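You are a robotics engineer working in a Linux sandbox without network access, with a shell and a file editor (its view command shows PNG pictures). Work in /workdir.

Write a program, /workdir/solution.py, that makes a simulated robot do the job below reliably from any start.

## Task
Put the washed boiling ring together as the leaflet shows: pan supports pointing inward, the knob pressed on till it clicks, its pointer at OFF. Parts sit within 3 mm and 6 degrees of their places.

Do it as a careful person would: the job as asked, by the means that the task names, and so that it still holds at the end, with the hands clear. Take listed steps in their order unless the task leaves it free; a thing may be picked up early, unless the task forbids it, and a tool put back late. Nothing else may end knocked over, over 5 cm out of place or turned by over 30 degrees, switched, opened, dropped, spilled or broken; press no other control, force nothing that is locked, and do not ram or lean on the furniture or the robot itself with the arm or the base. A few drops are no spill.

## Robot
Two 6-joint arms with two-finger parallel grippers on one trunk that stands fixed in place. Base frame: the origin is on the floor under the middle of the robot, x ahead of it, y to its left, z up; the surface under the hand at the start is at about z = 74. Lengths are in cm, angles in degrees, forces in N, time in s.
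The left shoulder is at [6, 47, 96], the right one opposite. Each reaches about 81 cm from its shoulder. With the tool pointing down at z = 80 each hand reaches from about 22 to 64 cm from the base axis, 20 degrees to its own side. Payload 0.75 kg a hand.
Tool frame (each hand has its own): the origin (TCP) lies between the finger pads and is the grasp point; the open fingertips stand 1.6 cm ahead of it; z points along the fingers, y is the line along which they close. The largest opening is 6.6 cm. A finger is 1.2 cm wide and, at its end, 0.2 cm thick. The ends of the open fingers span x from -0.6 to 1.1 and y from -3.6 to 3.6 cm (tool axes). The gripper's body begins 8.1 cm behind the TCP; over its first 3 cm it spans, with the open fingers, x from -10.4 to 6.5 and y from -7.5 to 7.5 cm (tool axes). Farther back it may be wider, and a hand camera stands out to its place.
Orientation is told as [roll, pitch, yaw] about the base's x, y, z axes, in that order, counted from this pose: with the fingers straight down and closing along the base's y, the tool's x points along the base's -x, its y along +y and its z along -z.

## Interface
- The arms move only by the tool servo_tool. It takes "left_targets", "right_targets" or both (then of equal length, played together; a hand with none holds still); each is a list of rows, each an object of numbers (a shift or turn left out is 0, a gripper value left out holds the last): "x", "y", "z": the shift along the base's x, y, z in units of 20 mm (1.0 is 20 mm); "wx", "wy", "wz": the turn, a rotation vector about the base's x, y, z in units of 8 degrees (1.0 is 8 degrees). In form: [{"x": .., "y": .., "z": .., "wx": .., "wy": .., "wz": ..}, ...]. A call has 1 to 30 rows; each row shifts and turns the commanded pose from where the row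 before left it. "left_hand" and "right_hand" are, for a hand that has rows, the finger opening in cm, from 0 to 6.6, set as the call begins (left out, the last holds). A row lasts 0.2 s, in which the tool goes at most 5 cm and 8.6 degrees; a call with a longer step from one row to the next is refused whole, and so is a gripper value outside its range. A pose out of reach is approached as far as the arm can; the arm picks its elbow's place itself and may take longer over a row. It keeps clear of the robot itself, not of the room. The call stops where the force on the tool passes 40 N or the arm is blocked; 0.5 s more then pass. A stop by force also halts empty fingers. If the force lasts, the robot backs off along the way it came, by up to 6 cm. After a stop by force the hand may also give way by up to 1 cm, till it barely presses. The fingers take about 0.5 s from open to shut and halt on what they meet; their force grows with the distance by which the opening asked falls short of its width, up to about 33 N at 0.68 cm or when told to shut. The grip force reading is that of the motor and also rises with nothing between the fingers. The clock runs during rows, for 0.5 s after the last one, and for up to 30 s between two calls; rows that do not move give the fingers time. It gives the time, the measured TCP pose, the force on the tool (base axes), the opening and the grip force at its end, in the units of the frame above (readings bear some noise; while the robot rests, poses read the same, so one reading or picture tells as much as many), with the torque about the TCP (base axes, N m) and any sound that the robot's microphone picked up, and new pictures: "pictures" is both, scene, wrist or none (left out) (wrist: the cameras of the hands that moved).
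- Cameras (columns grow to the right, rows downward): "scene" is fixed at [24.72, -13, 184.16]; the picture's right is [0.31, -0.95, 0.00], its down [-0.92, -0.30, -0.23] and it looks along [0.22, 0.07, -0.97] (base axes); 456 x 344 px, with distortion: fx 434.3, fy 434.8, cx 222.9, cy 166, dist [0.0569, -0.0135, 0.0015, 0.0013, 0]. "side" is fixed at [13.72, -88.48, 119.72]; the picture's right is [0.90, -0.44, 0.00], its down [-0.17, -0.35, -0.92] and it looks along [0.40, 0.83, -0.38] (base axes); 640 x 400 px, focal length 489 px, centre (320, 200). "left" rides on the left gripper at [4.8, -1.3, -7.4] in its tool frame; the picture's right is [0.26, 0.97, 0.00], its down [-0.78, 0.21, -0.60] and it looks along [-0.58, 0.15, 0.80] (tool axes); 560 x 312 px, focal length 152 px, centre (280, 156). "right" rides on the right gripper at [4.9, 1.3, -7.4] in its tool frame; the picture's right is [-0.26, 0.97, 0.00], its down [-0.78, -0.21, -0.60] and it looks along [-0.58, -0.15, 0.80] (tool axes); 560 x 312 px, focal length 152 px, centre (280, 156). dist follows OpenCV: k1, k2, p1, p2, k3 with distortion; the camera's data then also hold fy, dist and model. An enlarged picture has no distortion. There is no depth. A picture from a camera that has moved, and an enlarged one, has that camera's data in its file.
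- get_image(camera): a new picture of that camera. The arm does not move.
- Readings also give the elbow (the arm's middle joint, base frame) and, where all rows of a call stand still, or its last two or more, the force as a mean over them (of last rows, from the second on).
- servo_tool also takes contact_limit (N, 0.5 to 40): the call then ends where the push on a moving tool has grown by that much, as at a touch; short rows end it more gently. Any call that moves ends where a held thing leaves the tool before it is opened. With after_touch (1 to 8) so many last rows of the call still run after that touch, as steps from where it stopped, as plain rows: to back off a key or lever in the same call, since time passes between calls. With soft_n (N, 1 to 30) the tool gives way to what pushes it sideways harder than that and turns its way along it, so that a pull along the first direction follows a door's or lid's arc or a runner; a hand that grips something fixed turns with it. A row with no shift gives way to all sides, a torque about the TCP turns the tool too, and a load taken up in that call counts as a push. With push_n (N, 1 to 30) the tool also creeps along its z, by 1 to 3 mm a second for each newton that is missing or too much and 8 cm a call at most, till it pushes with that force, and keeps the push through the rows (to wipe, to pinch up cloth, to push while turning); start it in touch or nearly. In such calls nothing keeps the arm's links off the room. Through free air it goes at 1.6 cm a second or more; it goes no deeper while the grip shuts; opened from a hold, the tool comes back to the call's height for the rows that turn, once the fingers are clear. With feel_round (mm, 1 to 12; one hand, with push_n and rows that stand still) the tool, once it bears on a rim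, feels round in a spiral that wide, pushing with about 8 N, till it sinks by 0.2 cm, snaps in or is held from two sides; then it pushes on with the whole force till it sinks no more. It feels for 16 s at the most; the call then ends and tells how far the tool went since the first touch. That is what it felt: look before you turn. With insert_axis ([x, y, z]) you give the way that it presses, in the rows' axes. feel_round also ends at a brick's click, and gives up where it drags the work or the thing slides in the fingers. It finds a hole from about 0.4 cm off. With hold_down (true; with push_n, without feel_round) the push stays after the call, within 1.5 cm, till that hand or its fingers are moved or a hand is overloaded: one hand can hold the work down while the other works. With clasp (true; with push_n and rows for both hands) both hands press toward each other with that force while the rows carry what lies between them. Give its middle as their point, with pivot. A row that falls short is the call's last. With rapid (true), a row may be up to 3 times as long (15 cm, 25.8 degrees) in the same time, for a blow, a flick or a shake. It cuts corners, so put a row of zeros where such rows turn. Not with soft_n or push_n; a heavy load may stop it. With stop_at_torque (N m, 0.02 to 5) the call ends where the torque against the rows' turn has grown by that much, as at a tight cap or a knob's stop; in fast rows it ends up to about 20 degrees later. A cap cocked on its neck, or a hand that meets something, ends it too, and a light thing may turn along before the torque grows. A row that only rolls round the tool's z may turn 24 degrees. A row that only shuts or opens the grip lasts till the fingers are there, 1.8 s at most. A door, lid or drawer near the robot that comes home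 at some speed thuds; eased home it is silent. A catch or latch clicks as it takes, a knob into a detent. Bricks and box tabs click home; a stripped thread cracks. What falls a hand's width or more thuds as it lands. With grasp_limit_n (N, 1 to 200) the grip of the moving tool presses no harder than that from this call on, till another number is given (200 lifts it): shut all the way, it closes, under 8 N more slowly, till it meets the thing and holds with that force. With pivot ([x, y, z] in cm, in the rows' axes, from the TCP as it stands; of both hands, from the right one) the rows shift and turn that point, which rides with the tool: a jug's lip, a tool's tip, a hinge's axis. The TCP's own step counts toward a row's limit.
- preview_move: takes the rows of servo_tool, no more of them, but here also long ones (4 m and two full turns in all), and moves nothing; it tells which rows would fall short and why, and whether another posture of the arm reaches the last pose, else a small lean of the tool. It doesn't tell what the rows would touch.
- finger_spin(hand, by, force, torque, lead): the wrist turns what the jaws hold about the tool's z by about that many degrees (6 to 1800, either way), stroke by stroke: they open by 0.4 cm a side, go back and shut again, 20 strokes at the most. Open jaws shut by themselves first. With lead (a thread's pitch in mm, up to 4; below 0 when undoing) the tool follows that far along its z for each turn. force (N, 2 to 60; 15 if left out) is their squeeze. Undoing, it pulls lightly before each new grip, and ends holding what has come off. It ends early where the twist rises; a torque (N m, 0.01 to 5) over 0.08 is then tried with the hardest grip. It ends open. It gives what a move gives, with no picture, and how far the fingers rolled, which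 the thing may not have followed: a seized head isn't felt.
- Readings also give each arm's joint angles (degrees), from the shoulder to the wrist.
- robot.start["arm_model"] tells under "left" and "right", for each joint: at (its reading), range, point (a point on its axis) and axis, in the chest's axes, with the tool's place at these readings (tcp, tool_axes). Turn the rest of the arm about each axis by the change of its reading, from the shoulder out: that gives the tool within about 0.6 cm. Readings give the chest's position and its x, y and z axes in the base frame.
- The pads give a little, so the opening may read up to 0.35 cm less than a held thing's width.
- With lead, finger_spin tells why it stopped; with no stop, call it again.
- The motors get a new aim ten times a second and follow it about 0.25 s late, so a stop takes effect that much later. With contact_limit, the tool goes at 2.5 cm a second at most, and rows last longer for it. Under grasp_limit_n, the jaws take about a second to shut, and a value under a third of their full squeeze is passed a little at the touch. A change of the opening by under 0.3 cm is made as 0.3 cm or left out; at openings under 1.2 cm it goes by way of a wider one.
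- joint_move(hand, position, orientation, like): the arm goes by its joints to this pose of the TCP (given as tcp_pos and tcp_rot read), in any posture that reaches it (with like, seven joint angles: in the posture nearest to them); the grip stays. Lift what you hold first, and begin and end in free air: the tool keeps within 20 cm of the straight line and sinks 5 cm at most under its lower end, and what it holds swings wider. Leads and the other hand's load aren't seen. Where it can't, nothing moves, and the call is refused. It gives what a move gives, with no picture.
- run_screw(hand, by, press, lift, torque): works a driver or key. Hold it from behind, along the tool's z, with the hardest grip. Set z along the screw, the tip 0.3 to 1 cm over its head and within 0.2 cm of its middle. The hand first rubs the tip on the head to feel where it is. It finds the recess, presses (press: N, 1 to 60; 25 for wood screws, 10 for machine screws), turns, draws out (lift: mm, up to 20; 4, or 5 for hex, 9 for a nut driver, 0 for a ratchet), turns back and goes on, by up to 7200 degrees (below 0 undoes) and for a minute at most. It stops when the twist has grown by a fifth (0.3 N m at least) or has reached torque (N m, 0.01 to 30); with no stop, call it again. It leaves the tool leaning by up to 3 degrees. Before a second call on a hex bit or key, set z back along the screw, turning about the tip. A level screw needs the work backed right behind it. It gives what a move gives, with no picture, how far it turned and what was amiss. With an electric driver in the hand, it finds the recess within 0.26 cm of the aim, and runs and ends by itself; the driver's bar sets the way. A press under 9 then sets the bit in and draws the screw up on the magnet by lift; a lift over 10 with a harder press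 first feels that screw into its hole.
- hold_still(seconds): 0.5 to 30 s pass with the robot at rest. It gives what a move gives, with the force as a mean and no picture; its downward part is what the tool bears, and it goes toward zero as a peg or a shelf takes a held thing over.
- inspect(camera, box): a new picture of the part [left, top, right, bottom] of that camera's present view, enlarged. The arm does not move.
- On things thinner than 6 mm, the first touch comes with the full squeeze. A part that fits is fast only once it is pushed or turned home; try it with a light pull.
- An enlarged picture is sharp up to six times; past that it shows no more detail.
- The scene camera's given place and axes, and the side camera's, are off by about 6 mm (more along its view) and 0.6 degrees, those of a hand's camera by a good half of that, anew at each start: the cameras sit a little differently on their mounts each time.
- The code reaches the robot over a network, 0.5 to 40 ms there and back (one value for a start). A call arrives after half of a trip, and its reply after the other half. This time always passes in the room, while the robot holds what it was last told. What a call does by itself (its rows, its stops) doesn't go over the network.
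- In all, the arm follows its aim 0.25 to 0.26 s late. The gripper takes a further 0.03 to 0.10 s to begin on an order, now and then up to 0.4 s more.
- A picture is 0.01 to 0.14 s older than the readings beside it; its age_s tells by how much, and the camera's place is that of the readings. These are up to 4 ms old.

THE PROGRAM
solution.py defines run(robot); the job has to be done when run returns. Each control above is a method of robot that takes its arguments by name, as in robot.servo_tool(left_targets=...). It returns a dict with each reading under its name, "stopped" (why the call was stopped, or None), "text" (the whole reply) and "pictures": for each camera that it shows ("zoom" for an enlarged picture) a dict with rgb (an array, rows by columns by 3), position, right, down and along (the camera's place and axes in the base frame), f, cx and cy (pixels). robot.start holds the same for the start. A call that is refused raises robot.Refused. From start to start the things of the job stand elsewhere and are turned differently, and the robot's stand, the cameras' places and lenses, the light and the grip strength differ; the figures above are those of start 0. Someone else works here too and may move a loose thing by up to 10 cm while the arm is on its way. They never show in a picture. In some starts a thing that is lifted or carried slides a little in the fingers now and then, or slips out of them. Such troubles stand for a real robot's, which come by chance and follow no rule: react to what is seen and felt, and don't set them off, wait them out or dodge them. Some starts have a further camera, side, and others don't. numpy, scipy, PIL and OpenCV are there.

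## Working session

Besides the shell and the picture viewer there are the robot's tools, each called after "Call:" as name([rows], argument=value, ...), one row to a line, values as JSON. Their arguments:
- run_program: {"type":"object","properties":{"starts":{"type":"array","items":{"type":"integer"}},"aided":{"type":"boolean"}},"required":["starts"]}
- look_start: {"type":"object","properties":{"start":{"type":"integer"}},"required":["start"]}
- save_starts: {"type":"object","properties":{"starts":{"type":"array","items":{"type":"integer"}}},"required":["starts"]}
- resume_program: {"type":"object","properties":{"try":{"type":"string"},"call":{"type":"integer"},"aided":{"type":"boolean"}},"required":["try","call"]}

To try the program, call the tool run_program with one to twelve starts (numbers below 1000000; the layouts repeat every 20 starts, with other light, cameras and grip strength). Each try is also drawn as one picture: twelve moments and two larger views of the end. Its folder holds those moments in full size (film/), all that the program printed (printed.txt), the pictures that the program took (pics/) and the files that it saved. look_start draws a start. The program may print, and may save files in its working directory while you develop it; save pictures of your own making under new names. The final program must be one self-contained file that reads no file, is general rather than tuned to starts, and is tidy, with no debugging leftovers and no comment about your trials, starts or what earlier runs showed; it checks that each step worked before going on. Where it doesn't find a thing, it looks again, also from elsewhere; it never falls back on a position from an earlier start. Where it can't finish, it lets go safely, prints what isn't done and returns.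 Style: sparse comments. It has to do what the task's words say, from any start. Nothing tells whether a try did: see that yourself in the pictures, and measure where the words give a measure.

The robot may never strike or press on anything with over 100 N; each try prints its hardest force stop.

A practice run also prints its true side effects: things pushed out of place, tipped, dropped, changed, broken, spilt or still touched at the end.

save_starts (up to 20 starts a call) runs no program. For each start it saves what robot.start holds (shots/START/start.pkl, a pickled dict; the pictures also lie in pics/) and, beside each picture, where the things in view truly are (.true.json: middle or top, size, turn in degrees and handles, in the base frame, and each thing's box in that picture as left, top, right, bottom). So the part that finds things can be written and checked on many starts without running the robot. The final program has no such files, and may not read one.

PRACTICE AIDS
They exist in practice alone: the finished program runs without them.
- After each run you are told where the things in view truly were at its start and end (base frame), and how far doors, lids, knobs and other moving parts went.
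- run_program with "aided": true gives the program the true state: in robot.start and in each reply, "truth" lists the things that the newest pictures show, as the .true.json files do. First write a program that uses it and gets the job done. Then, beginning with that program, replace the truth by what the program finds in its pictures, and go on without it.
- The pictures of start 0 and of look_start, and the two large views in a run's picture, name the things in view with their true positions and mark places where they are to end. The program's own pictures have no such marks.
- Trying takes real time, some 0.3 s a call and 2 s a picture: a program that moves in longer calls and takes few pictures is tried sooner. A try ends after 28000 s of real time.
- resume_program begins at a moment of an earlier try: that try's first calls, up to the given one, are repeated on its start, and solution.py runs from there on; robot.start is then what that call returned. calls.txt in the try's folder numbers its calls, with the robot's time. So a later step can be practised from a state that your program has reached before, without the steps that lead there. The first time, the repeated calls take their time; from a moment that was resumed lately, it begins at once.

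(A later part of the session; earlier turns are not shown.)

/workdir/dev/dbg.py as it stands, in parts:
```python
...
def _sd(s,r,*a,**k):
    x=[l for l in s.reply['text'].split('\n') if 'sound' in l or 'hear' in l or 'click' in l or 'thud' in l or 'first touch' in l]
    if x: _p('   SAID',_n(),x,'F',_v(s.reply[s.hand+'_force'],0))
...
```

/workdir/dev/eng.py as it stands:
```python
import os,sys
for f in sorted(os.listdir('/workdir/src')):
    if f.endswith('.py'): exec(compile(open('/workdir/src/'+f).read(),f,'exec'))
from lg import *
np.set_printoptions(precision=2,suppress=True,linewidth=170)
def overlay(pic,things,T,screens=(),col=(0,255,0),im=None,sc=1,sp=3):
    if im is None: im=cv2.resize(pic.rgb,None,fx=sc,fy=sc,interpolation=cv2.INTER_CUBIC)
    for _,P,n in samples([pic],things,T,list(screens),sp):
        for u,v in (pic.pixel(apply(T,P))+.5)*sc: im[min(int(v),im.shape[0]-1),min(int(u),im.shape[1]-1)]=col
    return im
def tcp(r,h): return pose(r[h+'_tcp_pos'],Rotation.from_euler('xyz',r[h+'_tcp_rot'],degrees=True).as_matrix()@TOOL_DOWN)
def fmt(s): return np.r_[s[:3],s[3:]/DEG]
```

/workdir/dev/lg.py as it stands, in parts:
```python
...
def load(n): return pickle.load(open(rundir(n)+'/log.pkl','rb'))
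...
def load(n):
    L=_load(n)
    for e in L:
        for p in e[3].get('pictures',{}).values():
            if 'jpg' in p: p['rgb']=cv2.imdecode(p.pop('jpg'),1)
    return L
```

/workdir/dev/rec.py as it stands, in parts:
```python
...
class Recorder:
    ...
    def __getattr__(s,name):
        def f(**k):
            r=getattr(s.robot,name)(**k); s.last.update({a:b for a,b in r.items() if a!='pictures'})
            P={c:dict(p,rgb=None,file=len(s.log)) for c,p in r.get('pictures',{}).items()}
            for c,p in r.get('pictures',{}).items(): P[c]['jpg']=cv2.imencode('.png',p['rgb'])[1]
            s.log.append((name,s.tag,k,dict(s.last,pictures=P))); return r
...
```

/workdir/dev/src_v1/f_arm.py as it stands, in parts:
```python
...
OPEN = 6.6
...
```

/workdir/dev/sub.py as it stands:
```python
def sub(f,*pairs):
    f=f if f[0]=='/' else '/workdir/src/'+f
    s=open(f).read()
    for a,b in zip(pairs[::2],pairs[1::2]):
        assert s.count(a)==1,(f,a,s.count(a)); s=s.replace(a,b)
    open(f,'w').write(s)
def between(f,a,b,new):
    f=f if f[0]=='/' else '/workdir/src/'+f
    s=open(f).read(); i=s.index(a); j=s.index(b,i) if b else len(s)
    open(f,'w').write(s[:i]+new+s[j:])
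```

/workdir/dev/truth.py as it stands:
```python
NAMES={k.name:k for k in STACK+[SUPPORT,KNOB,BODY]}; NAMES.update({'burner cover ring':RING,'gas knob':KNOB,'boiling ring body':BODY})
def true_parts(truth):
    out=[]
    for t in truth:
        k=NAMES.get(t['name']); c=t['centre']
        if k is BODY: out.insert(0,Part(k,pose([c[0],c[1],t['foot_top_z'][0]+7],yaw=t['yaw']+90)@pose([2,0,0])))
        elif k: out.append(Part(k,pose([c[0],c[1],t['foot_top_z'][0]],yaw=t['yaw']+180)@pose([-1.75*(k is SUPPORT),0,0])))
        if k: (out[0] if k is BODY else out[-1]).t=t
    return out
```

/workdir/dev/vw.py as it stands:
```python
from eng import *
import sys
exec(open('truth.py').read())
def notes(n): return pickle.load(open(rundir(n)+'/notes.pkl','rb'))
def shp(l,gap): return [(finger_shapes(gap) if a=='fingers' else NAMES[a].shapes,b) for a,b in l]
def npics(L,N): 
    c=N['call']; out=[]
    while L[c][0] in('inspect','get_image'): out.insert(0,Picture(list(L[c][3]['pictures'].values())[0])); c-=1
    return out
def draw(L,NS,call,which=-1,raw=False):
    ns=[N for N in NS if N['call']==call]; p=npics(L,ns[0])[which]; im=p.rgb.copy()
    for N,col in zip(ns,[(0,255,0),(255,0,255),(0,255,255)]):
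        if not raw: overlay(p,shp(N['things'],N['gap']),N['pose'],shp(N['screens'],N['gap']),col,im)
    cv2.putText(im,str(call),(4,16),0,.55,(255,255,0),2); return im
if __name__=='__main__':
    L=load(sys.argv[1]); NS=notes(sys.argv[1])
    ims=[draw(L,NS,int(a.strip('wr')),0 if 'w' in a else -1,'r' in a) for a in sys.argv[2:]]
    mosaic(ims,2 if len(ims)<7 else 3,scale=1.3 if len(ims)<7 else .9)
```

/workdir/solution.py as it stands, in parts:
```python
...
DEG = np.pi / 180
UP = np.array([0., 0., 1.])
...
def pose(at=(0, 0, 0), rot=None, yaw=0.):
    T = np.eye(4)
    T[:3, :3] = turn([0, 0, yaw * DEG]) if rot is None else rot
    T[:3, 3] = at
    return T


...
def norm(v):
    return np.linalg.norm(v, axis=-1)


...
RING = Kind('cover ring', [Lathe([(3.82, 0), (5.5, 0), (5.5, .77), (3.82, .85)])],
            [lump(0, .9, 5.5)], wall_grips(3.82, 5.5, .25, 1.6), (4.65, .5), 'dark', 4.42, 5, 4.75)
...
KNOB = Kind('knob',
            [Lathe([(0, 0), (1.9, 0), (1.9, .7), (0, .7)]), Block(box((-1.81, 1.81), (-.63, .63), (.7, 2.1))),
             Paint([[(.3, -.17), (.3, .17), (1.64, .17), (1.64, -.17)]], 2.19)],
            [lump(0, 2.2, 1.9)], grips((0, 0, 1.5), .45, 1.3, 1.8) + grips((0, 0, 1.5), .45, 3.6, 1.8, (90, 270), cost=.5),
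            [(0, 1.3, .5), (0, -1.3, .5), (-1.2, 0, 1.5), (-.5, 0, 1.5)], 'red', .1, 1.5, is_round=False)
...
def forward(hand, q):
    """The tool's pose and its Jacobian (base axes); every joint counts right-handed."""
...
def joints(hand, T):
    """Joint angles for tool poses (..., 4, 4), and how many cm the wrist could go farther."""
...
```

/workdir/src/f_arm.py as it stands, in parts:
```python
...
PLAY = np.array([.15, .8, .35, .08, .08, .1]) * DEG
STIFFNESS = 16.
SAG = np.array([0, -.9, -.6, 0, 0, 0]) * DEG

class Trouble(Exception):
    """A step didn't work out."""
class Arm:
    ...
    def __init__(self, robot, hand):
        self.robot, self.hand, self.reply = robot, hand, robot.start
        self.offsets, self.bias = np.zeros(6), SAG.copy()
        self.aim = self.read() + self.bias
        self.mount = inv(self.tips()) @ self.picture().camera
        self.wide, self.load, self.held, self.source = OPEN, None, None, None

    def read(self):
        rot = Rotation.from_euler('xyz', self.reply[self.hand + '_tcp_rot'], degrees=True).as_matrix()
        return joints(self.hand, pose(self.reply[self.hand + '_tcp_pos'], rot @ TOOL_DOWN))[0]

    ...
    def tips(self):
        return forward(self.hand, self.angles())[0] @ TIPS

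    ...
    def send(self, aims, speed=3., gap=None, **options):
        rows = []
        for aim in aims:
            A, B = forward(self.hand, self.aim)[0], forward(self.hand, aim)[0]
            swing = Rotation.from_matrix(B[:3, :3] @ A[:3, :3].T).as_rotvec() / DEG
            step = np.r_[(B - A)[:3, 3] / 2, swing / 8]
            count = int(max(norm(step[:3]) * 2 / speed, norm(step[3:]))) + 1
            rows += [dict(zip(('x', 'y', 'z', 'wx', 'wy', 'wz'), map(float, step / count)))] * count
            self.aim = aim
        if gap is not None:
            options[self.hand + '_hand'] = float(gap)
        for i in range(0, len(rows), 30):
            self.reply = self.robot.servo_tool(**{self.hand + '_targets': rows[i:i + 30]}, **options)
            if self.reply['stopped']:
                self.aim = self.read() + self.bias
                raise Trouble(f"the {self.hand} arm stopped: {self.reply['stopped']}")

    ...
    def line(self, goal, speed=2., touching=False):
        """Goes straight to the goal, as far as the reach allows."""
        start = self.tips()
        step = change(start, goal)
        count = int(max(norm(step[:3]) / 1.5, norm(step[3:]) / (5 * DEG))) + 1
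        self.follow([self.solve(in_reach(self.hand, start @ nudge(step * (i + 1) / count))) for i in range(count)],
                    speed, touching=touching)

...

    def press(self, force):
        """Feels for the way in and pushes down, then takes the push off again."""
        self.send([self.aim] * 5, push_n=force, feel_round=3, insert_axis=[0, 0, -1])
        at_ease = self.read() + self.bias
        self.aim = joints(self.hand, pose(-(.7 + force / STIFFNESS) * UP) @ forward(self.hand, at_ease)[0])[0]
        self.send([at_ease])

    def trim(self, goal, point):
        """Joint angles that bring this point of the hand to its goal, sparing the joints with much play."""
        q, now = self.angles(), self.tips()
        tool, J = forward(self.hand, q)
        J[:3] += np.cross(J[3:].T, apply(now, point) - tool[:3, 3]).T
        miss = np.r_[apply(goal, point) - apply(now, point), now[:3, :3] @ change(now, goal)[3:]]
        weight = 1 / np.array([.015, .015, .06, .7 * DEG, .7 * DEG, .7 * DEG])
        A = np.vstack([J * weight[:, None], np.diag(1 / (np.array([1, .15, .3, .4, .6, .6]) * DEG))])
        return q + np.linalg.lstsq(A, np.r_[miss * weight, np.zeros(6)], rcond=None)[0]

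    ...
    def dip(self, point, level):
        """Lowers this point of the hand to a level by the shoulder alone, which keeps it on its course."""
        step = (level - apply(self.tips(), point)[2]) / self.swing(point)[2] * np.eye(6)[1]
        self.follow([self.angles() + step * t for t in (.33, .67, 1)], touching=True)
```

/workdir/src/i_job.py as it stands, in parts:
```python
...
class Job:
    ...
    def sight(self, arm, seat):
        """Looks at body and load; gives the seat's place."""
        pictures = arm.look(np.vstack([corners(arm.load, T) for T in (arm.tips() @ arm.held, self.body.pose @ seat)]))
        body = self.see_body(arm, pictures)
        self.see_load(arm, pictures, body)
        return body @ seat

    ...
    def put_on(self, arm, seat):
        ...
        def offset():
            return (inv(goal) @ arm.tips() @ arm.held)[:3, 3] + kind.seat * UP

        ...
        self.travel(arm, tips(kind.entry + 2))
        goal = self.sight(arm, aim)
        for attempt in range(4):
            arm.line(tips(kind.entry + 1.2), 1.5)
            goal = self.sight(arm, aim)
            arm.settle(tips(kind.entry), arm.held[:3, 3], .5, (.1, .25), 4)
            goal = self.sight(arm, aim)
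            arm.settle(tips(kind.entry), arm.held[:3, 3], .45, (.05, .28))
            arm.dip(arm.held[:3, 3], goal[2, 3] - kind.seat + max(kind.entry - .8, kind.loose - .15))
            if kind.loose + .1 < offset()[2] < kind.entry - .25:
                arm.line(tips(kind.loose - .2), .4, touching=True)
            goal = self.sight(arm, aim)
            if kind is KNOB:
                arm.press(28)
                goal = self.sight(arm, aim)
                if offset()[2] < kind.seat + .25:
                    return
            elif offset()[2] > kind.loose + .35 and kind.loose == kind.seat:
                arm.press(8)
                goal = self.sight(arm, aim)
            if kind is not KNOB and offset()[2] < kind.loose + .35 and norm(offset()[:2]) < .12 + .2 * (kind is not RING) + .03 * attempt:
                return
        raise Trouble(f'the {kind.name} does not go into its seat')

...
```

```bash
cd /workdir; cat runs/021*/dbg.txt runs/022*/dbg.txt
```

```text
0 154.8 [31.49, -9.18, 83.43] [-2.7, 9.9, 91.6] [1.0, 5.3, 4.2] [-0.24, 0.27, -0.12] None None []
1 156.3 [31.49, -9.18, 83.42] [-2.8, 9.8, 91.5] [0.4, 1.9, 8.3] [-0.24, 0.33, -0.07] None None []
2 157.8 [31.5, -9.18, 83.42] [-2.9, 9.7, 91.5] [-1.0, 0.6, 11.2] [-0.3, 0.35, -0.12] None None []
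3 159.4 [31.5, -9.18, 83.42] [-3.0, 9.6, 91.5] [-2.6, -2.1, 14.6] [-0.37, 0.41, -0.13] None None []
4 160.9 [31.51, -9.17, 83.42] [-3.1, 9.6, 91.3] [-6.1, -7.6, 18.4] [-0.34, 0.24, 0.01] None None []
5 162.5 [31.52, -9.17, 83.41] [-3.1, 9.5, 91.3] [-6.4, -8.6, 22.4] [-0.48, 0.35, -0.07] None None []
6 164.0 [31.52, -9.18, 83.4] [-3.2, 9.3, 91.2] [-6.0, -8.5, 26.1] [-0.48, 0.33, -0.09] None None []
7 165.6 [31.52, -9.19, 83.33] [-3.2, 9.3, 91.1] [-10.9, -15.2, 28.4] [-0.36, 0.36, -0.1] snap None [([44.8, -9.1, 78.5], -89.0, 0, [74.0, 83.0]), ([31.1, -9.5, 82.1], -89.0, 0, [81.0, 83.2])]
end 166.7 [31.53, -9.19, 83.33] [-3.2, 9.3, 91.1] [-10.8, -15.0, 28.8] [-0.29, 0.33, -0.08] None None [([44.8, -9.1, 78.5], -89.0, 0, [74.0, 83.0]), ([31.1, -9.5, 82.1], -89.0, 0, [81.0, 83.2])]
0 168.3 [31.52, -9.18, 83.33] [-3.2, 9.3, 91.1] [-9.8, -15.9, 25.9] [-0.15, 0.24, -0.05] None None []
-1 169.8 [31.51, -9.18, 83.33] [-3.2, 9.3, 91.1] [-9.2, -14.3, 20.9] [-0.04, 0.12, -0.02] None None []
-2 171.3 [31.5, -9.18, 83.33] [-3.2, 9.3, 91.1] [-7.3, -9.2, 16.5] [0.01, 0.03, -0.05] None None []
-3 172.9 [31.49, -9.18, 83.32] [-3.2, 9.3, 91.1] [-8.8, -12.2, 10.7] [0.19, -0.09, -0.02] None None []
-4 174.4 [31.48, -9.19, 83.32] [-3.1, 9.3, 91.1] [-6.2, -8.6, 6.6] [0.2, -0.07, 0.02] None None []
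-5 176.0 [31.47, -9.19, 83.32] [-3.1, 9.4, 91.0] [-5.3, -7.0, 1.7] [0.31, -0.13, 0.02] None None []
-6 177.5 [31.46, -9.18, 83.31] [-3.0, 9.4, 91.0] [-3.6, -5.8, -3.4] [0.29, -0.17, 0.05] None None []
-7 179.1 [31.46, -9.18, 83.31] [-3.0, 9.5, 91.0] [-5.1, -6.5, -10.5] [0.39, -0.27, -0.01] None None []
-8 180.6 [31.44, -9.18, 83.31] [-2.9, 9.5, 91.1] [-3.5, -4.6, -14.0] [0.36, -0.27, 0.06] None None []
-9 182.2 [31.46, -9.24, 83.62] [-2.6, 10.1, 91.3] [0.3, -0.6, -4.1] [0.25, -0.06, -0.03] pop None [([44.8, -9.1, 78.5], -88.0, 0, [74.0, 83.0]), ([31.1, -9.5, 82.4], -89.0, 0, [81.3, 83.5])]
-10 183.8 [31.44, -9.25, 83.71] [-2.5, 10.2, 91.4] [0.7, 0.9, -4.4] [0.2, -0.16, -0.01] None None []
-11 185.3 [31.44, -9.24, 83.92] [-2.5, 10.3, 91.5] [0.5, 2.8, -7.0] [0.2, -0.11, 0.01] None None []
end 186.3 [31.44, -9.23, 83.97] [-2.4, 10.3, 91.4] [1.8, 3.1, -5.8] [0.2, -0.09, -0.02] None None [([44.8, -9.1, 78.5], -88.0, 0, [74.0, 83.0]), ([31.1, -9.5, 82.8], -88.0, 1, [81.7, 83.9])]
0 207.7 [32.97, 10.77, 83.77] [2.0, 8.0, -92.1] [-0.9, -0.8, 16.8] [0.43, 0.3, 0.05] None None []
1 209.3 [32.97, 10.76, 83.76] [2.2, 7.8, -92.0] [-1.9, 1.4, 19.3] [0.41, 0.35, 0.11] None None []
2 210.8 [32.98, 10.76, 83.75] [2.3, 7.7, -91.9] [-4.5, 3.8, 24.0] [0.44, 0.31, 0.11] None None []
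3 212.4 [32.96, 10.75, 83.64] [2.4, 7.7, -91.9] [-4.6, 7.1, 27.9] [0.4, 0.34, 0.1] snap None [([46.5, 11.5, 78.5], -90.0, 0, [74.0, 83.0]), ([32.8, 11.5, 82.1], -90.0, 0, [81.0, 83.2])]
end 213.5 [32.96, 10.75, 83.64] [2.4, 7.7, -91.9] [-5.7, 6.9, 27.1] [0.37, 0.33, 0.09] None None [([46.5, 11.5, 78.5], -90.0, 0, [74.0, 83.0]), ([32.8, 11.5, 82.1], -90.0, 0, [81.0, 83.2])]
0 215.1 [32.96, 10.75, 83.64] [2.4, 7.7, -91.9] [-7.8, 9.0, 21.9] [0.05, 0.08, 0.03] None None []
-1 216.6 [32.95, 10.76, 83.64] [2.4, 7.7, -91.9] [-5.8, 8.6, 17.1] [-0.09, -0.01, 0.01] None None []
-2 218.2 [32.94, 10.76, 83.64] [2.4, 7.7, -91.9] [-2.5, 3.6, 11.9] [-0.07, -0.04, 0.01] None None []
-3 219.7 [32.94, 10.77, 83.64] [2.3, 7.7, -91.9] [-4.2, 6.0, 6.5] [-0.27, -0.18, -0.03] None None []
-4 221.3 [32.93, 10.77, 83.65] [2.3, 7.8, -91.9] [-3.2, 4.7, -0.3] [-0.31, -0.2, -0.06] None None []
-5 222.8 [32.93, 10.78, 83.65] [2.2, 7.8, -91.9] [-2.1, 3.1, -3.1] [-0.33, -0.26, -0.03] None None []
-6 224.4 [32.92, 10.78, 83.65] [2.2, 7.8, -91.9] [-0.7, 1.8, -8.2] [-0.35, -0.34, -0.05] None None []
-7 225.9 [32.91, 10.79, 83.66] [2.1, 7.9, -92.0] [0.8, 0.2, -12.8] [-0.44, -0.29, -0.09] None None []
end 227.0 [32.91, 10.79, 83.66] [2.1, 7.9, -92.0] [1.4, -0.3, -13.7] [-0.42, -0.25, -0.06] None None [([46.5, 11.5, 78.5], -90.0, 0, [74.0, 83.0]), ([32.8, 11.5, 82.1], -90.0, 0, [81.0, 83.2])]
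```

```bash
cd /workdir; cat > /tmp/e.py <<'EOF'
exec(open('/workdir/dev/sub.py').read())
between('f_arm.py','    def press(self, force):','    def trim(','''    def shifted(self, aim, shift):
        return joints(self.hand, pose(shift) @ forward(self.hand, aim)[0])[0]

    def feel(self):
        """Feels round for the way in; where the call doesn't end by itself, its push is taken off again."""
        with suppress(Trouble):
            self.send([self.aim] * 5, push_n=8, feel_round=3, insert_axis=[0, 0, -1])
            at_ease = self.read() + self.bias
            self.aim = self.shifted(at_ease, -1.2 * UP)
            self.send([at_ease])

    def clicked(self):
        return 'snap' in self.heard or 'click' in self.heard

    def push_home(self):
        """Pushes down by small steps, giving way sideways, until it clicks; then takes the push off."""
        start = self.aim
        for _ in range(24):
            force = np.array(self.reply[self.hand + '_force'])
            if self.clicked() or norm(force) > 37:
                break
            self.send([self.shifted(self.aim, [*.01 * force[:2], -.25 if force[2] < 26 else -.12])] * 3)
        self.send([start], .4)

''')
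sub('f_arm.py','STIFFNESS = 16.\n','','''        self.wide, self.load, self.held, self.source = OPEN, None, None, None
''','''        self.wide, self.heard = OPEN, ''
        self.load = self.held = self.source = None
''','''            if self.reply['stopped']:''','''            self.heard += str(self.reply.get('heard', ''))
            if self.reply['stopped']:''')
between('i_job.py','            arm.dip(arm.held[:3, 3], goal[2, 3] - kind.seat + max','        raise Trouble(f\'the {kind.name} does not go','''            arm.heard = ''
            arm.dip(arm.held[:3, 3], goal[2, 3] - kind.seat + max(kind.entry - .8, kind.loose - .15))
            if kind.loose + .1 < offset()[2] < kind.entry - .25:
                arm.line(tips(kind.loose - .2), .4, touching=True)
            if kind is KNOB and offset()[2] < kind.loose + .5:
                arm.push_home()
            goal = self.sight(arm, aim)
            if offset()[2] > kind.loose + .35 and kind.loose == kind.seat:
                arm.feel()
                self.cov[12:, 12:] += np.diag(np.array([.15, .15, 0, .5 * DEG]) ** 2)
                if kind is KNOB and offset()[2] < kind.loose + .5:
                    arm.push_home()
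                goal = self.sight(arm, aim)
            centred = kind is not RING or norm(offset()[:2]) < .12 + .03 * attempt
            if arm.clicked() if kind is KNOB else centred and offset()[2] < kind.loose + .35:
                return
''')
sub('/workdir/dev/rec.py',"r=getattr(s.robot,name)(**k); s.last","r=getattr(s.robot,name)(**k); s.last.pop('heard',None); s.last")
sub('/workdir/dev/dbg.py',"if 'sound' in l or 'hear' in l or 'click' in l or 'thud' in l or 'first touch' in l]","if 'hear' in l or 'first touch' in l]")
EOF
python /tmp/e.py; dev/mk.sh rec.py truth.py dbg.py; python -c "exec(open('solution.py').read())"; rm -rf runs/00[7-9]_* runs/01[0-3]_*
```

```text
(no output)
```

Call:
run_program(starts=[0,1,2,3,4,5], aided=true)

```text
start 0: the program ran to its end; ended at 799 s after 591 calls; force stops 0; side effects: none; picture: runs/023_start0/film.png
truly, at the start (base frame, cm): boiling ring body middle [44.8, -9.1, 78.5], turned -89.0 degrees; pan support middle [28.4, -41.1, 78.1], turned -100.0 degrees; pan support middle [38.0, -41.7, 78.1], turned -81.0 degrees; pan support middle [47.1, -38.2, 78.1], turned -98.0 degrees; pan support middle [67.6, -39.5, 78.1], turned -84.0 degrees; drip dish middle [37.2, 25.7, 74.9], turned -109.0 degrees; burner head middle [57.1, 15.7, 76.5], turned -91.0 degrees; large flame crown middle [33.5, -29.4, 75.1], turned -89.0 degrees; burner cover ring middle [58.0, -31.0, 74.4], turned -86.0 degrees; small flame crown middle [59.5, 26.3, 75.7], turned -118.0 degrees; burner cap middle [68.3, 26.9, 74.8], turned -84.0 degrees; gas knob middle [47.7, -28.0, 75.1], turned -88.0 degrees
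truly, at the end (base frame, cm): boiling ring body middle [44.8, -9.1, 78.5], turned -89.0 degrees; pan support middle [39.6, -2.1, 85.1], turned 137.0 degrees; pan support middle [54.1, -15.9, 85.1], turned -44.0 degrees; pan support middle [39.9, -16.3, 85.1], turned -134.0 degrees; pan support middle [53.6, -1.8, 85.1], turned 46.0 degrees; drip dish middle [46.8, -9.2, 81.9], turned 126.0 degrees; burner head middle [46.8, -9.0, 83.9], turned -74.0 degrees; large flame crown middle [46.8, -9.1, 84.9], turned -75.0 degrees; burner cover ring middle [46.8, -9.1, 85.8], turned -79.0 degrees; small flame crown middle [46.8, -9.0, 85.5], turned 155.0 degrees; burner cap middle [46.8, -9.0, 87.4], turned -139.0 degrees; gas knob middle [31.1, -9.5, 82.1], turned -89.0 degrees
The boiling ring is put together.
 cpu 90

start 1: the program ran to its end; ended at 964 s after 667 calls; force stops 0; side effects: none; picture: runs/023_start1/film.png
truly, at the start (base frame, cm): boiling ring body middle [47.4, 10.6, 78.5], turned -89.0 degrees; pan support middle [33.5, -20.6, 78.1], turned -104.0 degrees; pan support middle [39.9, -20.7, 78.1], turned -80.0 degrees; pan support middle [47.6, -19.4, 78.1], turned -102.0 degrees; pan support middle [65.4, -12.6, 78.1], turned -70.0 degrees; drip dish middle [34.3, 38.8, 74.9], turned 122.0 degrees; burner head middle [54.2, 33.8, 76.5], turned -93.0 degrees; large flame crown middle [35.7, -9.8, 75.1], turned -90.0 degrees; burner cover ring middle [56.5, -10.0, 74.4], turned -90.0 degrees; small flame crown middle [58.1, 45.3, 75.7], turned 67.0 degrees; burner cap middle [68.9, 32.9, 74.8], turned -126.0 degrees; gas knob middle [45.0, -8.8, 75.1], turned -71.0 degrees
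truly, at the end (base frame, cm): boiling ring body middle [47.4, 10.6, 78.5], turned -89.0 degrees; pan support middle [33.5, -20.6, 78.1], turned -104.0 degrees; pan support middle [39.9, -20.7, 78.1], turned -80.0 degrees; pan support middle [47.6, -19.4, 78.1], turned -102.0 degrees; pan support middle [65.4, -12.6, 78.1], turned -70.0 degrees; drip dish middle [49.5, 10.6, 81.9], turned 29.0 degrees; burner head middle [44.5, 29.8, 77.0], turned 5.0 degrees; large flame crown middle [47.0, 29.8, 77.8], turned -31.0 degrees; burner cover ring middle [56.5, -10.0, 74.4], turned -90.0 degrees; small flame crown middle [58.1, 45.3, 75.7], turned 67.0 degrees; burner cap middle [68.9, 32.9, 74.8], turned -126.0 degrees; gas knob middle [45.0, -8.8, 75.1], turned -71.0 degrees
Looking again: the left arm stopped: stopped in row 9 (left hand): the held thing left the tool; the commanded
Looking again: the drip dish is not where it was.
Looking again: the large flame crown is not where it was put.
Looking again: the large flame crown is not to be seen.
Looking again: the large flame crown is not to be seen.
Looking again: the large flame crown is not to be seen.
Looking again: the large flame crown is not to be seen.
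Looking again: the large flame crown is not where it was.
Looking again: the large flame crown is not where it was.
Looking again: the large flame crown is not to be seen.
Looking again: the large flame crown is not where it was.
Looking again: the large flame crown is not where it was.
Not put on: large flame crown, cover ring, small flame crown, burner cap, pan support, pan support, pan suppor
 cpu 321

start 2: the program ran to its end; ended at 1110 s after 754 calls; force stops 0; side effects: none; picture: runs/023_start2/film.png
truly, at the start (base frame, cm): boiling ring body middle [50.1, 1.6, 78.5], turned -93.0 degrees; pan support middle [28.1, -31.9, 78.1], turned -96.0 degrees; pan support middle [37.6, -31.3, 78.1], turned -86.0 degrees; pan support middle [46.4, -31.7, 78.1], turned -114.0 degrees; pan support middle [63.9, -31.0, 78.1], turned -116.0 degrees; drip dish middle [33.9, 26.8, 74.9], turned -170.0 degrees; burner head middle [63.6, 24.0, 76.5], turned -177.0 degrees; large flame crown middle [35.4, -20.1, 75.1], turned -89.0 degrees; burner cover ring middle [56.5, -20.0, 74.4], turned -90.0 degrees; small flame crown middle [53.9, 35.1, 75.7], turned -153.0 degrees; burner cap middle [67.8, 35.6, 74.8], turned 140.0 degrees; gas knob middle [44.5, -17.1, 75.1], turned -90.0 degrees
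truly, at the end (base frame, cm): boiling ring body middle [50.1, 1.6, 78.5], turned -93.0 degrees; pan support middle [59.5, 8.1, 85.1], turned 42.0 degrees; pan support middle [45.5, 9.0, 85.1], turned 133.0 degrees; pan support middle [44.8, -5.1, 85.1], turned -139.0 degrees; pan support middle [58.8, -5.9, 85.1], turned -50.0 degrees; drip dish middle [52.1, 1.5, 81.9], turned -80.0 degrees; burner head middle [52.0, 1.6, 83.9], turned 178.0 degrees; large flame crown middle [52.0, 1.7, 84.9], turned -11.0 degrees; burner cover ring middle [52.0, 1.8, 85.8], turned -8.0 degrees; small flame crown middle [52.0, 1.6, 85.5], turned 121.0 degrees; burner cap middle [52.0, 1.7, 87.4], turned 98.0 degrees; gas knob middle [36.4, 2.4, 82.1], turned -93.0 degrees
   CHECK pan support BAD #493 m=0.94 n=250 q=0.68/0.69 d[-0.0 -0.3 -0.2 -1.6 -0.4 0.0] [8.58 -8.11 -0.19] tilt
   CHECK pan support BAD #550 m=0.97 n=254 q=0.70/0.70 d[0.1 -0.3 -0.2 -1.5 -0.4 -0.6] [8.47 -8.09 -0.17] tilt
The boiling ring is put together.
 cpu 145

start 3: the program ran to its end; ended at 922 s after 639 calls; force stops 0; side effects: none; picture: runs/023_start3/film.png
truly, at the start (base frame, cm): boiling ring body middle [50.4, 2.3, 78.5], turned -88.0 degrees; pan support middle [33.1, -31.4, 78.1], turned -100.0 degrees; pan support middle [38.8, -31.6, 78.1], turned -93.0 degrees; pan support middle [51.2, -31.7, 78.1], turned -84.0 degrees; pan support middle [68.7, -28.2, 78.1], turned -56.0 degrees; drip dish middle [35.4, 37.7, 74.9], turned 18.0 degrees; burner head middle [54.2, 24.5, 76.5], turned -87.0 degrees; large flame crown middle [35.9, -18.3, 75.1], turned 1.0 degrees; burner cover ring middle [57.8, -18.6, 74.4], turned -86.0 degrees; small flame crown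 middle [54.6, 35.7, 75.7], turned 149.0 degrees; burner cap middle [65.6, 30.4, 74.8], turned -110.0 degrees; gas knob middle [46.9, -15.3, 75.1], turned -76.0 degrees
truly, at the end (base frame, cm): boiling ring body middle [50.4, 2.3, 78.5], turned -88.0 degrees; pan support middle [59.2, 9.6, 85.1], turned 47.0 degrees; pan support middle [45.1, 9.3, 85.1], turned 138.0 degrees; pan support middle [45.6, -4.8, 85.1], turned -133.0 degrees; pan support middle [59.7, -4.4, 85.1], turned -45.0 degrees; drip dish middle [52.4, 2.3, 81.9], turned 103.0 degrees; burner head middle [52.3, 2.5, 83.9], turned -66.0 degrees; large flame crown middle [52.3, 2.4, 84.9], turned -100.0 degrees; burner cover ring middle [52.2, 2.5, 85.8], turned -27.0 degrees; small flame crown middle [52.3, 2.4, 85.5], turned 58.0 degrees; burner cap middle [52.3, 2.3, 87.4], turned -159.0 degrees; gas knob middle [36.7, 1.9, 82.1], turned -88.0 degrees
The boiling ring is put together.
 cpu 96

start 4: the program ran to its end; ended at 1033 s after 718 calls; force stops 0; side effects: none; picture: runs/023_start4/film.png
truly, at the start (base frame, cm): boiling ring body middle [47.2, 2.6, 78.5], turned -92.0 degrees; pan support middle [30.8, -32.3, 78.1], turned -102.0 degrees; pan support middle [39.8, -31.7, 78.1], turned -72.0 degrees; pan support middle [46.4, -30.4, 78.1], turned -105.0 degrees; pan support middle [54.1, -32.6, 78.1], turned -89.0 degrees; drip dish middle [37.6, 27.4, 74.9], turned 99.0 degrees; burner head middle [58.9, 23.4, 76.5], turned 2.0 degrees; large flame crown middle [34.6, -20.2, 75.1], turned -85.0 degrees; burner cover ring middle [58.4, -20.0, 74.4], turned -76.0 degrees; small flame crown middle [69.0, 36.1, 75.7], turned 133.0 degrees;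 burner cap middle [54.5, 34.3, 74.8], turned -48.0 degrees; gas knob middle [44.2, -16.5, 75.1], turned -107.0 degrees
truly, at the end (base frame, cm): boiling ring body middle [47.2, 2.6, 78.5], turned -92.0 degrees; pan support middle [55.9, -4.8, 85.1], turned -47.0 degrees; pan support middle [56.5, 9.3, 85.1], turned 42.0 degrees; pan support middle [42.5, 9.9, 85.1], turned 132.0 degrees; pan support middle [41.9, -4.3, 85.1], turned -137.0 degrees; drip dish middle [49.1, 2.5, 81.9], turned 141.0 degrees; burner head middle [49.3, 2.5, 83.9], turned -10.0 degrees; large flame crown middle [49.2, 2.5, 84.9], turned -7.0 degrees; burner cover ring middle [49.3, 2.6, 85.8], turned -39.0 degrees; small flame crown middle [49.2, 2.6, 85.5], turned 93.0 degrees; burner cap middle [49.2, 2.5, 87.4], turned -31.0 degrees; gas knob middle [33.5, 3.2, 82.1], turned -92.0 degrees
Looking again: the left arm stopped: stopped in row 8 (left hand): the held thing left the tool; the commanded
The boiling ring is put together.
 cpu 141

start 5: the program ran to its end; ended at 1003 s after 667 calls; force stops 0; side effects: none; picture: runs/023_start5/film.png
truly, at the start (base frame, cm): boiling ring body middle [49.9, 1.1, 78.5], turned -91.0 degrees; pan support middle [29.2, -31.8, 78.1], turned -77.0 degrees; pan support middle [43.7, -30.0, 78.1], turned -91.0 degrees; pan support middle [49.1, -31.7, 78.1], turned -90.0 degrees; pan support middle [66.5, -25.2, 78.1], turned -117.0 degrees; drip dish middle [36.9, 29.8, 74.9], turned 3.0 degrees; burner head middle [54.7, 22.1, 76.5], turned -92.0 degrees; large flame crown middle [34.1, -19.8, 75.1], turned -86.0 degrees; burner cover ring middle [55.4, -20.0, 74.4], turned -93.0 degrees; small flame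 crown middle [64.8, 20.7, 75.7], turned 100.0 degrees; burner cap middle [57.3, 39.4, 74.8], turned 85.0 degrees; gas knob middle [44.2, -19.7, 75.1], turned -81.0 degrees
truly, at the end (base frame, cm): boiling ring body middle [49.9, 1.0, 78.5], turned -90.0 degrees; pan support middle [44.8, -6.1, 85.1], turned -135.0 degrees; pan support middle [58.9, 7.9, 85.1], turned 46.0 degrees; pan support middle [44.8, 8.1, 85.1], turned 135.0 degrees; pan support middle [58.8, -6.2, 85.1], turned -45.0 degrees; drip dish middle [51.8, 0.9, 81.9], turned 89.0 degrees; burner head middle [51.8, 1.1, 83.9], turned -63.0 degrees; large flame crown middle [51.8, 1.2, 84.9], turned 4.0 degrees; burner cover ring middle [51.8, 1.1, 85.8], turned -134.0 degrees; small flame crown middle [51.8, 1.1, 85.5], turned 96.0 degrees; burner cap middle [51.7, 1.2, 87.4], turned 4.0 degrees; gas knob middle [36.2, 1.1, 82.1], turned -89.0 degrees
The boiling ring is put together.
 cpu 124
```

```bash
cd /workdir; grep -v '   body' runs/023_start1/dbg.txt | cut -c1-210 | head -70
```

```text
CAL left [-0.71 0.09 -0.01 1.58 -1.10 -0.83] [49.65 10.64 80.98] tilt 0.0 yaw 1.1 true [49.40 10.63 81.00] tilt 0.0 yaw 1.0
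CAL right [-2.16 -0.36 -0.05 4.42 3.17 -1.08] [49.29 10.37 80.97] tilt 0.0 yaw 0.2 true [49.40 10.63 81.00] tilt 0.0 yaw 1.0
  view #45 found 11 of 11
SURVEY #45 t=89 er head [54.5 33.6 76.6]; knob [44.6 -9.2 75.1]; er ring [56.1 -10.7 74.7]; e crown [35.4 -10.2 75.1]; support [65.1 -13.4 78.1]; e crown [58.6 45.2 75.6]; support [47.1 -20.0 78.1]; support [32
TAKE drip dish left lean 0 w 0.3 cost 0.1 at [34.53 38.73 73.72] tilt 0.8 yaw -0.0 #45 t=89
   part #49 m=0.82 n=501 q=0.58/0.58 d[-0.0 -0.0 0.3 0.8 0.8 0.1] [-14.68 28.37 -7.02] tilt 0.5 yaw -0.2  TRUE c[-14.61 28.42 -6.10] err[-0.07 -0.06 -0.02] tilt 0
   part #53 m=0.83 n=470 q=0.59/0.59 d[0.0 0.0 0.1 0.1 -0.4 0.0] [-14.67 28.40 -6.94] tilt 0.1 yaw -0.2  TRUE c[-14.61 28.42 -6.10] err[-0.07 -0.03 0.06] tilt 0
Looking again: the left arm stopped: stopped in row 9 (left hand): the held thing left the tool; the commanded pose is now the measured one.
  view #72 found 11 of 11
SURVEY #72 t=135 knob [44.6 -9.3 75.2]; er head [54.5 33.6 76.7]; er ring [56.1 -10.7 74.7]; e crown [35.4 -10.2 75.1]; e crown [58.7 45.2 75.7]; support [65.1 -13.4 78.2]; support [47.1 -20.0 78.2]; support [3
TAKE drip dish left lean 0 w 0.3 cost 0.1 at [34.65 38.49 73.77] tilt 0.7 yaw 0.0 #72 t=135
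   part #76 m=0.90 n=333 q=0.71/0.71 d[-0.0 -0.2 0.2 0.1 0.6 0.0] [-14.59 28.05 -7.08] tilt 0.6 yaw -0.2  TRUE c[-14.51 28.22 -6.10] err[-0.08 -0.16 -0.08] tilt 0
   see_part FAILED #80 m=0.09 n=356 q=0.06/0.06 d[0.1 0.2 0.1 -0.2 -0.1 -0.0]
Looking again: the drip dish is not where it was.
  view #93 found 11 of 11
SURVEY #93 t=173 knob [44.6 -9.3 75.2]; er head [54.5 33.6 76.7]; er ring [56.1 -10.7 74.8]; e crown [35.4 -10.2 75.2]; support [65.1 -13.4 78.2]; e crown [58.7 45.1 75.8]; support [47.0 -20.0 78.2]; support [3
TAKE drip dish left lean 0 w 0.3 cost 0.1 at [38.96 43.48 73.90] tilt 0.7 yaw -0.0 #93 t=173
   part #97 m=0.83 n=502 q=0.61/0.62 d[-0.1 -0.1 0.1 0.7 0.5 0.0] [-10.34 33.06 -7.08] tilt 0.3 yaw -0.1  TRUE c[-10.22 33.15 -6.10] err[-0.11 -0.09 -0.08] tilt 0
   part #101 m=0.82 n=481 q=0.58/0.58 d[0.0 0.0 0.1 -0.0 -0.4 -0.0] [-10.33 33.08 -7.02] tilt 0.1 yaw -0.1  TRUE c[-10.22 33.15 -6.10] err[-0.11 -0.07 -0.02] tilt 0
   load #109 m=0.73 n=414 q=0.50/0.51 d[-0.4 0.1 -0.0 2.1 1.3 -0.8] gap 0.21 [-9.56 33.07 -3.92] tilt 3.5 yaw -170.2  TRUE c[-9.52 33.24 -3.10] err[-0.08 -0.13 0.08] tilt 2
 SEAT [0.00 0.00 0.00] tilt 0.0 yaw 100.0 #109
   load #114 m=0.74 n=409 q=0.50/0.54 d[-0.1 -0.0 -0.0 -0.4 -1.2 -0.2] gap 0.19 [-0.40 -0.25 5.28] tilt 1.5 yaw 99.7  TRUE c[-0.30 -0.23 6.00] err[-0.10 -0.04 0.18] tilt 2
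   load #118 m=0.73 n=403 q=0.53/0.54 d[0.0 -0.0 -0.0 -0.1 -0.2 -0.0] gap 0.19 [0.12 0.17 3.05] tilt 1.0 yaw 100.2  TRUE c[0.20 0.16 3.80] err[-0.08 -0.00 0.15] tilt 1
   load #122 m=0.72 n=405 q=0.53/0.54 d[0.0 -0.0 -0.0 -0.1 -0.0 0.0] gap 0.19 [0.08 -0.04 2.38] tilt 0.2 yaw 100.2  TRUE c[0.20 -0.04 3.20] err[-0.12 0.00 0.08] tilt 0
   dip #123 short 0.11 F [-2 1 0]
   pressed #124 [0.02 -0.07 0.36] F [-2 1 9]
   load #127 m=0.62 n=394 q=0.47/0.43 d[0.0 -0.0 -0.0 -0.0 0.1 0.0] gap 0.19 [-0.00 -0.05 0.13] tilt 0.1 yaw 99.9  TRUE c[0.10 -0.04 1.00] err[-0.10 -0.01 0.03] tilt 0
   CHECK drip dish OK #135 m=0.79 n=437 q=0.59/0.59 d[-0.0 -0.1 -0.0 0.1 -0.1 0.0] [0.07 0.01 -0.00] tilt 0.2 yaw 100.0  TRUE c[0.10 -0.04 0.90] err[-0.03 0.04 -0.00] tilt 0
TAKE burner head left lean -14 w 2.6 cost 0.1 at [54.55 33.58 74.26] tilt 0.6 yaw 0.0 #135 t=241
   part #139 m=0.85 n=659 q=0.62/0.62 d[-0.3 -0.2 -0.2 -0.6 0.4 0.0] [4.98 23.08 -7.03] tilt 0.4 yaw -0.1  TRUE c[5.20 23.08 -4.50] err[-0.20 0.00 -0.03] tilt 0
   part #143 m=0.87 n=707 q=0.61/0.61 d[0.0 0.0 0.0 0.1 -0.1 -0.0] [4.99 23.10 -6.99] tilt 0.3 yaw -0.1  TRUE c[5.20 23.08 -4.50] err[-0.20 0.02 0.01] tilt 0
   load #150 m=0.86 n=593 q=0.58/0.58 d[0.1 0.0 -0.0 0.1 0.0 0.0] gap 2.50 [4.85 23.11 -4.22] tilt 0.5 yaw -20.0  TRUE c[5.10 23.08 -1.70] err[-0.24 0.01 -0.02] tilt 0
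 SEAT [0.00 0.00 0.40] tilt 0.0 yaw -40.0 #150
   load #155 m=0.75 n=576 q=0.53/0.53 d[-0.0 -0.0 0.0 -0.0 0.0 0.0] gap 2.50 [-0.17 -0.28 5.51] tilt 0.2 yaw -40.9  TRUE c[-0.11 -0.33 8.00] err[-0.06 0.05 0.01] tilt 0
   load #159 m=0.78 n=566 q=0.56/0.56 d[-0.0 -0.0 -0.0 -0.0 0.1 -0.0] gap 2.50 [0.18 0.11 3.26] tilt 0.1 yaw -39.7  TRUE c[0.20 0.06 5.70] err[-0.02 0.05 0.06] tilt 0
   load #163 m=0.79 n=573 q=0.58/0.58 d[0.0 0.0 0.0 0.0 -0.0 0.0] gap 2.50 [0.04 -0.13 2.35] tilt 0.1 yaw -39.9  TRUE c[0.10 -0.14 4.80] err[-0.05 0.00 0.05] tilt 0
   dip #167 short 0.14 F [-1 1 1]
   pressed #168 [-0.03 -0.07 0.24] F [9 -7 2]
   load #171 m=0.84 n=598 q=0.62/0.62 d[-0.0 0.0 0.0 0.1 0.5 -0.0] gap 2.50 [-0.03 -0.06 0.43] tilt 0.1 yaw -40.0  TRUE c[-0.00 -0.03 2.90] err[-0.03 -0.02 0.03] tilt 0
   CHECK burner head OK #179 m=0.86 n=714 q=0.66/0.66 d[0.0 -0.1 0.0 -0.0 0.3 0.0] [-0.02 -0.07 0.44] tilt 0.3 yaw -40.0  TRUE c[-0.00 -0.13 2.90] err[-0.01 0.06 0.04] tilt 0
TAKE large flame crown left lean -21 w 1.8 cost 2.6 at [35.35 -10.18 74.07] tilt 0.1 yaw 0.0 #179 t=289
   part #184 m=0.84 n=599 q=0.56/0.56 d[0.1 0.3 -0.1 0.2 -0.2 0.0] [-13.90 -20.15 -7.07] tilt 0.3 yaw -0.2  TRUE c[-14.05 -20.19 -5.90] err[0.15 0.04 -0.07] tilt 0
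   part #188 m=0.77 n=724 q=0.53/0.53 d[0.0 -0.0 0.1 0.2 -0.2 -0.0] [-13.88 -20.15 -7.03] tilt 0.5 yaw -0.2  TRUE c[-14.05 -20.19 -5.90] err[0.17 0.04 -0.03] tilt 0
   settle False #194 [0.10 0.40 -0.38]
   load #199 m=0.76 n=618 q=0.51/0.51 d[0.3 0.0 0.3 -3.0 0.0 0.4] gap 1.74 [-14.04 -19.58 -4.39] tilt 3.6 yaw 120.3  TRUE c[-14.15 -19.69 -3.30] err[0.06 0.06 0.01] tilt 3
 SEAT [0.00 0.00 2.80] tilt 0.0 yaw 80.0 #199
   load #204 m=0.77 n=465 q=0.51/0.50 d[-0.0 -0.0 -0.0 0.0 0.1 0.0] gap 1.74 [0.21 0.04 8.74] tilt 1.4 yaw 80.1  TRUE c[0.20 0.06 9.80] err[-0.01 -0.01 0.04] tilt 2
   load #208 m=0.75 n=477 q=0.51/0.51 d[0.0 -0.0 -0.0 -0.0 -0.1 -0.0] gap 1.74 [0.13 -0.10 5.37] tilt 0.4 yaw 79.8  TRUE c[0.10 -0.14 6.50] err[0.02 0.03 -0.03] tilt 1
   settle False #212 [0.14 -0.20 0.49]
   load #215 m=0.76 n=503 q=0.51/0.50 d[-0.0 -0.0 0.0 -0.0 0.1 0.0] gap 1.74 [0.08 -0.28 4.35] tilt 0.3 yaw 79.8  TRUE c[0.10 -0.24 5.50] err[-0.01 -0.04 -0.05] tilt 1
   dip #217 short 0.37 F [-3 2 0]
   pressed #218 [-0.08 -0.01 0.23] F [10 -6 -4]
   load #221 m=0.77 n=542 q=0.51/0.51 d[-0.0 0.0 0.0 -0.0 0.0 -0.0] gap 1.74 [-0.08 -0.07 3.34] tilt 0.4 yaw 80.1  TRUE c[-0.10 -0.03 4.40] err[0.02 -0.04 0.04] tilt 0
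   check FAILED #229 m=0.30 n=471 q=0.11/0.19 WIDE d[-0.9 -0.2 2.0 12.6 4.1 -0.0]
Looking again: the large flame crown is not where it was put.
  view #241 found 8 of 9
  view #248 found 0 of 1
  view #255 found 0 of 1
  view #262 found 0 of 1
  view #271 found 0 of 1
  view #278 found 0 of 1
  view #285 found 0 of 1
SURVEY #287 t=436 knob [44.6 -9.2 75.2]; er ring [56.1 -10.6 74.8]; support [65.1 -13.3 78.2]; e crown [58.5 45.2 75.7]; support [47.1 -20.0 78.2]; support [32.9 -21.0 78.2]; ner cap [69.4 32.6 74.9]; support [
Looking again: the large flame crown is not to be seen.
  view #297 found 8 of 9
  view #304 found 0 of 1
  view #311 found 0 of 1
  view #318 found 0 of 1
  view #327 found 0 of 1
  view #334 found 0 of 1
```

View /workdir/runs/023_start1/film.png

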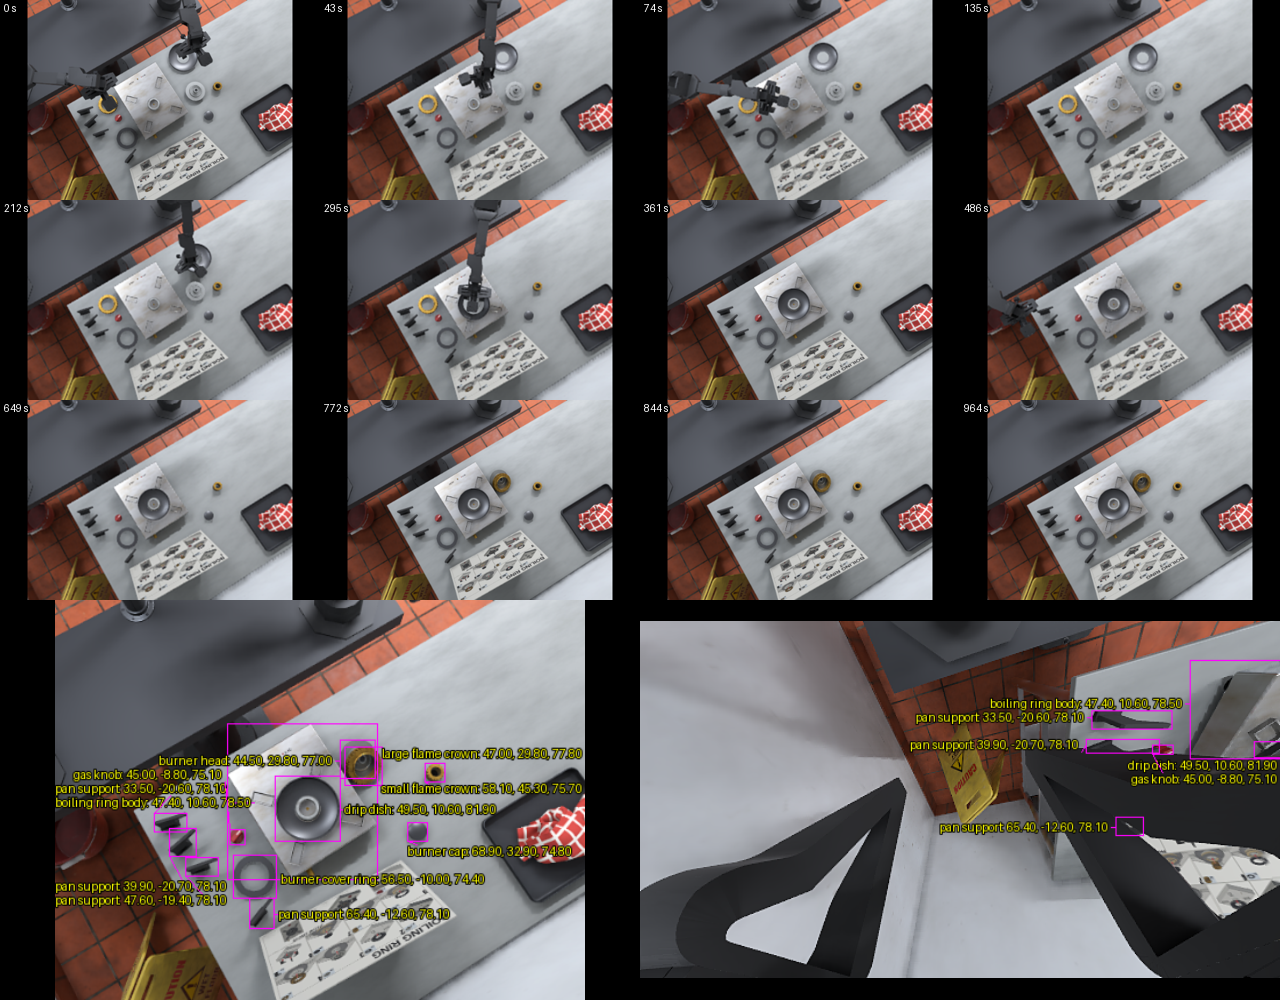

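```bash
cd /workdir/dev; python vw.py 023_start1 221r 221 229wr 229r; python -c "
from eng import *
L=load('023_start1'); h='left'
for i in range(216,232):
    e=L[i]; r=e[3]
    if e[0] in('servo_tool','hold_still','get_image'):
        print(i,e[0],e[2].get(h+'_hand'),r['time'],r[h+'_tcp_pos'],r[h+'_force'],r[h+'_finger_gap'],r[h+'_grip_force'],r.get('heard'),[(t['name'][:11],t['centre'],t['tilt']) for t in r['truth'] if 'large' in t['name'] or 'head' in t['name']])
" | cut -c1-250
```

```text
216 servo_tool None 338.1 [45.54, 11.51, 87.55] [3.7, -2.3, -6.9] 1.74 27.7 None [('burner head', [49.4, 10.5, 83.9], 0), ('large flame', [49.5, 10.5, 86.5], 1)]
217 servo_tool None 339.6 [45.42, 11.64, 86.75] [-2.8, 1.8, 0.0] 1.74 28.0 None [('burner head', [49.4, 10.5, 83.9], 0), ('large flame', [49.4, 10.7, 85.6], 1)]
218 servo_tool None 341.5 [45.36, 11.52, 86.46] [9.9, -6.3, -3.6] 1.74 28.0 None [('burner head', [49.4, 10.5, 83.9], 0), ('large flame', [49.3, 10.6, 85.4], 0)]
219 hold_still None 342.5 [45.36, 11.52, 86.46] [7.9, -4.1, -4.9] 1.74 28.2 None [('burner head', [49.4, 10.5, 83.9], 0), ('large flame', [49.3, 10.6, 85.4], 0)]
220 get_image None 342.5 [45.36, 11.52, 86.46] [7.9, -4.1, -4.9] 1.74 28.2 None [('burner head', [49.4, 10.5, 83.9], 0), ('large flame', [49.3, 10.6, 85.4], 0)]
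222 servo_tool None 343.9 [45.29, 11.54, 86.48] [-1.5, 1.5, -4.8] 1.74 27.9 None [('burner head', [49.3, 10.6, 83.9], 0), ('large flame', [49.3, 10.6, 85.4], 0)]
223 servo_tool 2.09 345.2 [45.21, 11.53, 86.5] [2.2, -0.6, -2.8] 2.04 0.1 None [('burner head', [49.4, 10.6, 83.9], 0), ('large flame', [49.3, 10.6, 85.4], 1)]
224 servo_tool 2.64 347.6 [45.03, 11.52, 86.47] [-0.5, 0.8, 2.9] 2.56 0.0 None [('burner head', [49.5, 10.6, 83.9], 0), ('large flame', [49.4, 10.6, 85.4], 0)]
225 servo_tool 3.3000000000000003 349.1 [44.77, 11.49, 86.44] [0.4, -0.4, 5.5] 3.11 0.1 None [('burner head', [49.5, 10.6, 83.9], 0), ('large flame', [49.4, 10.6, 85.4], 0)]
226 servo_tool None 351.5 [44.93, 12.75, 89.93] [1.8, -1.4, -10.2] 3.25 0.2 None [('burner head', [49.7, 11.8, 87.1], 5), ('large flame', [49.7, 11.8, 88.6], 3)]
227 hold_still None 352.5 [44.95, 12.75, 89.98] [2.7, -2.5, -9.7] 3.25 0.1 None [('burner head', [49.7, 11.8, 87.2], 5), ('large flame', [49.7, 11.8, 88.6], 3)]
228 get_image None 352.5 [44.95, 12.75, 89.98] [2.7, -2.5, -9.7] 3.25 0.1 None [('burner head', [49.7, 11.8, 87.2], 5), ('large flame', [49.7, 11.8, 88.6], 3)]
230 servo_tool None 355.5 [45.38, 13.84, 93.16] [3.4, -2.5, -9.5] 3.25 0.3 None [('burner head', [50.2, 12.9, 90.4], 5), ('large flame', [50.2, 12.9, 91.8], 4)]
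231 servo_tool None 361.2 [19.45, 49.38, 108.47] [4.8, 1.2, -1.4] 3.25 0.1 None [('burner head', [18.8, 54.8, 106.4], 14), ('large flame', [19.2, 54.7, 107.8], 17)]
```

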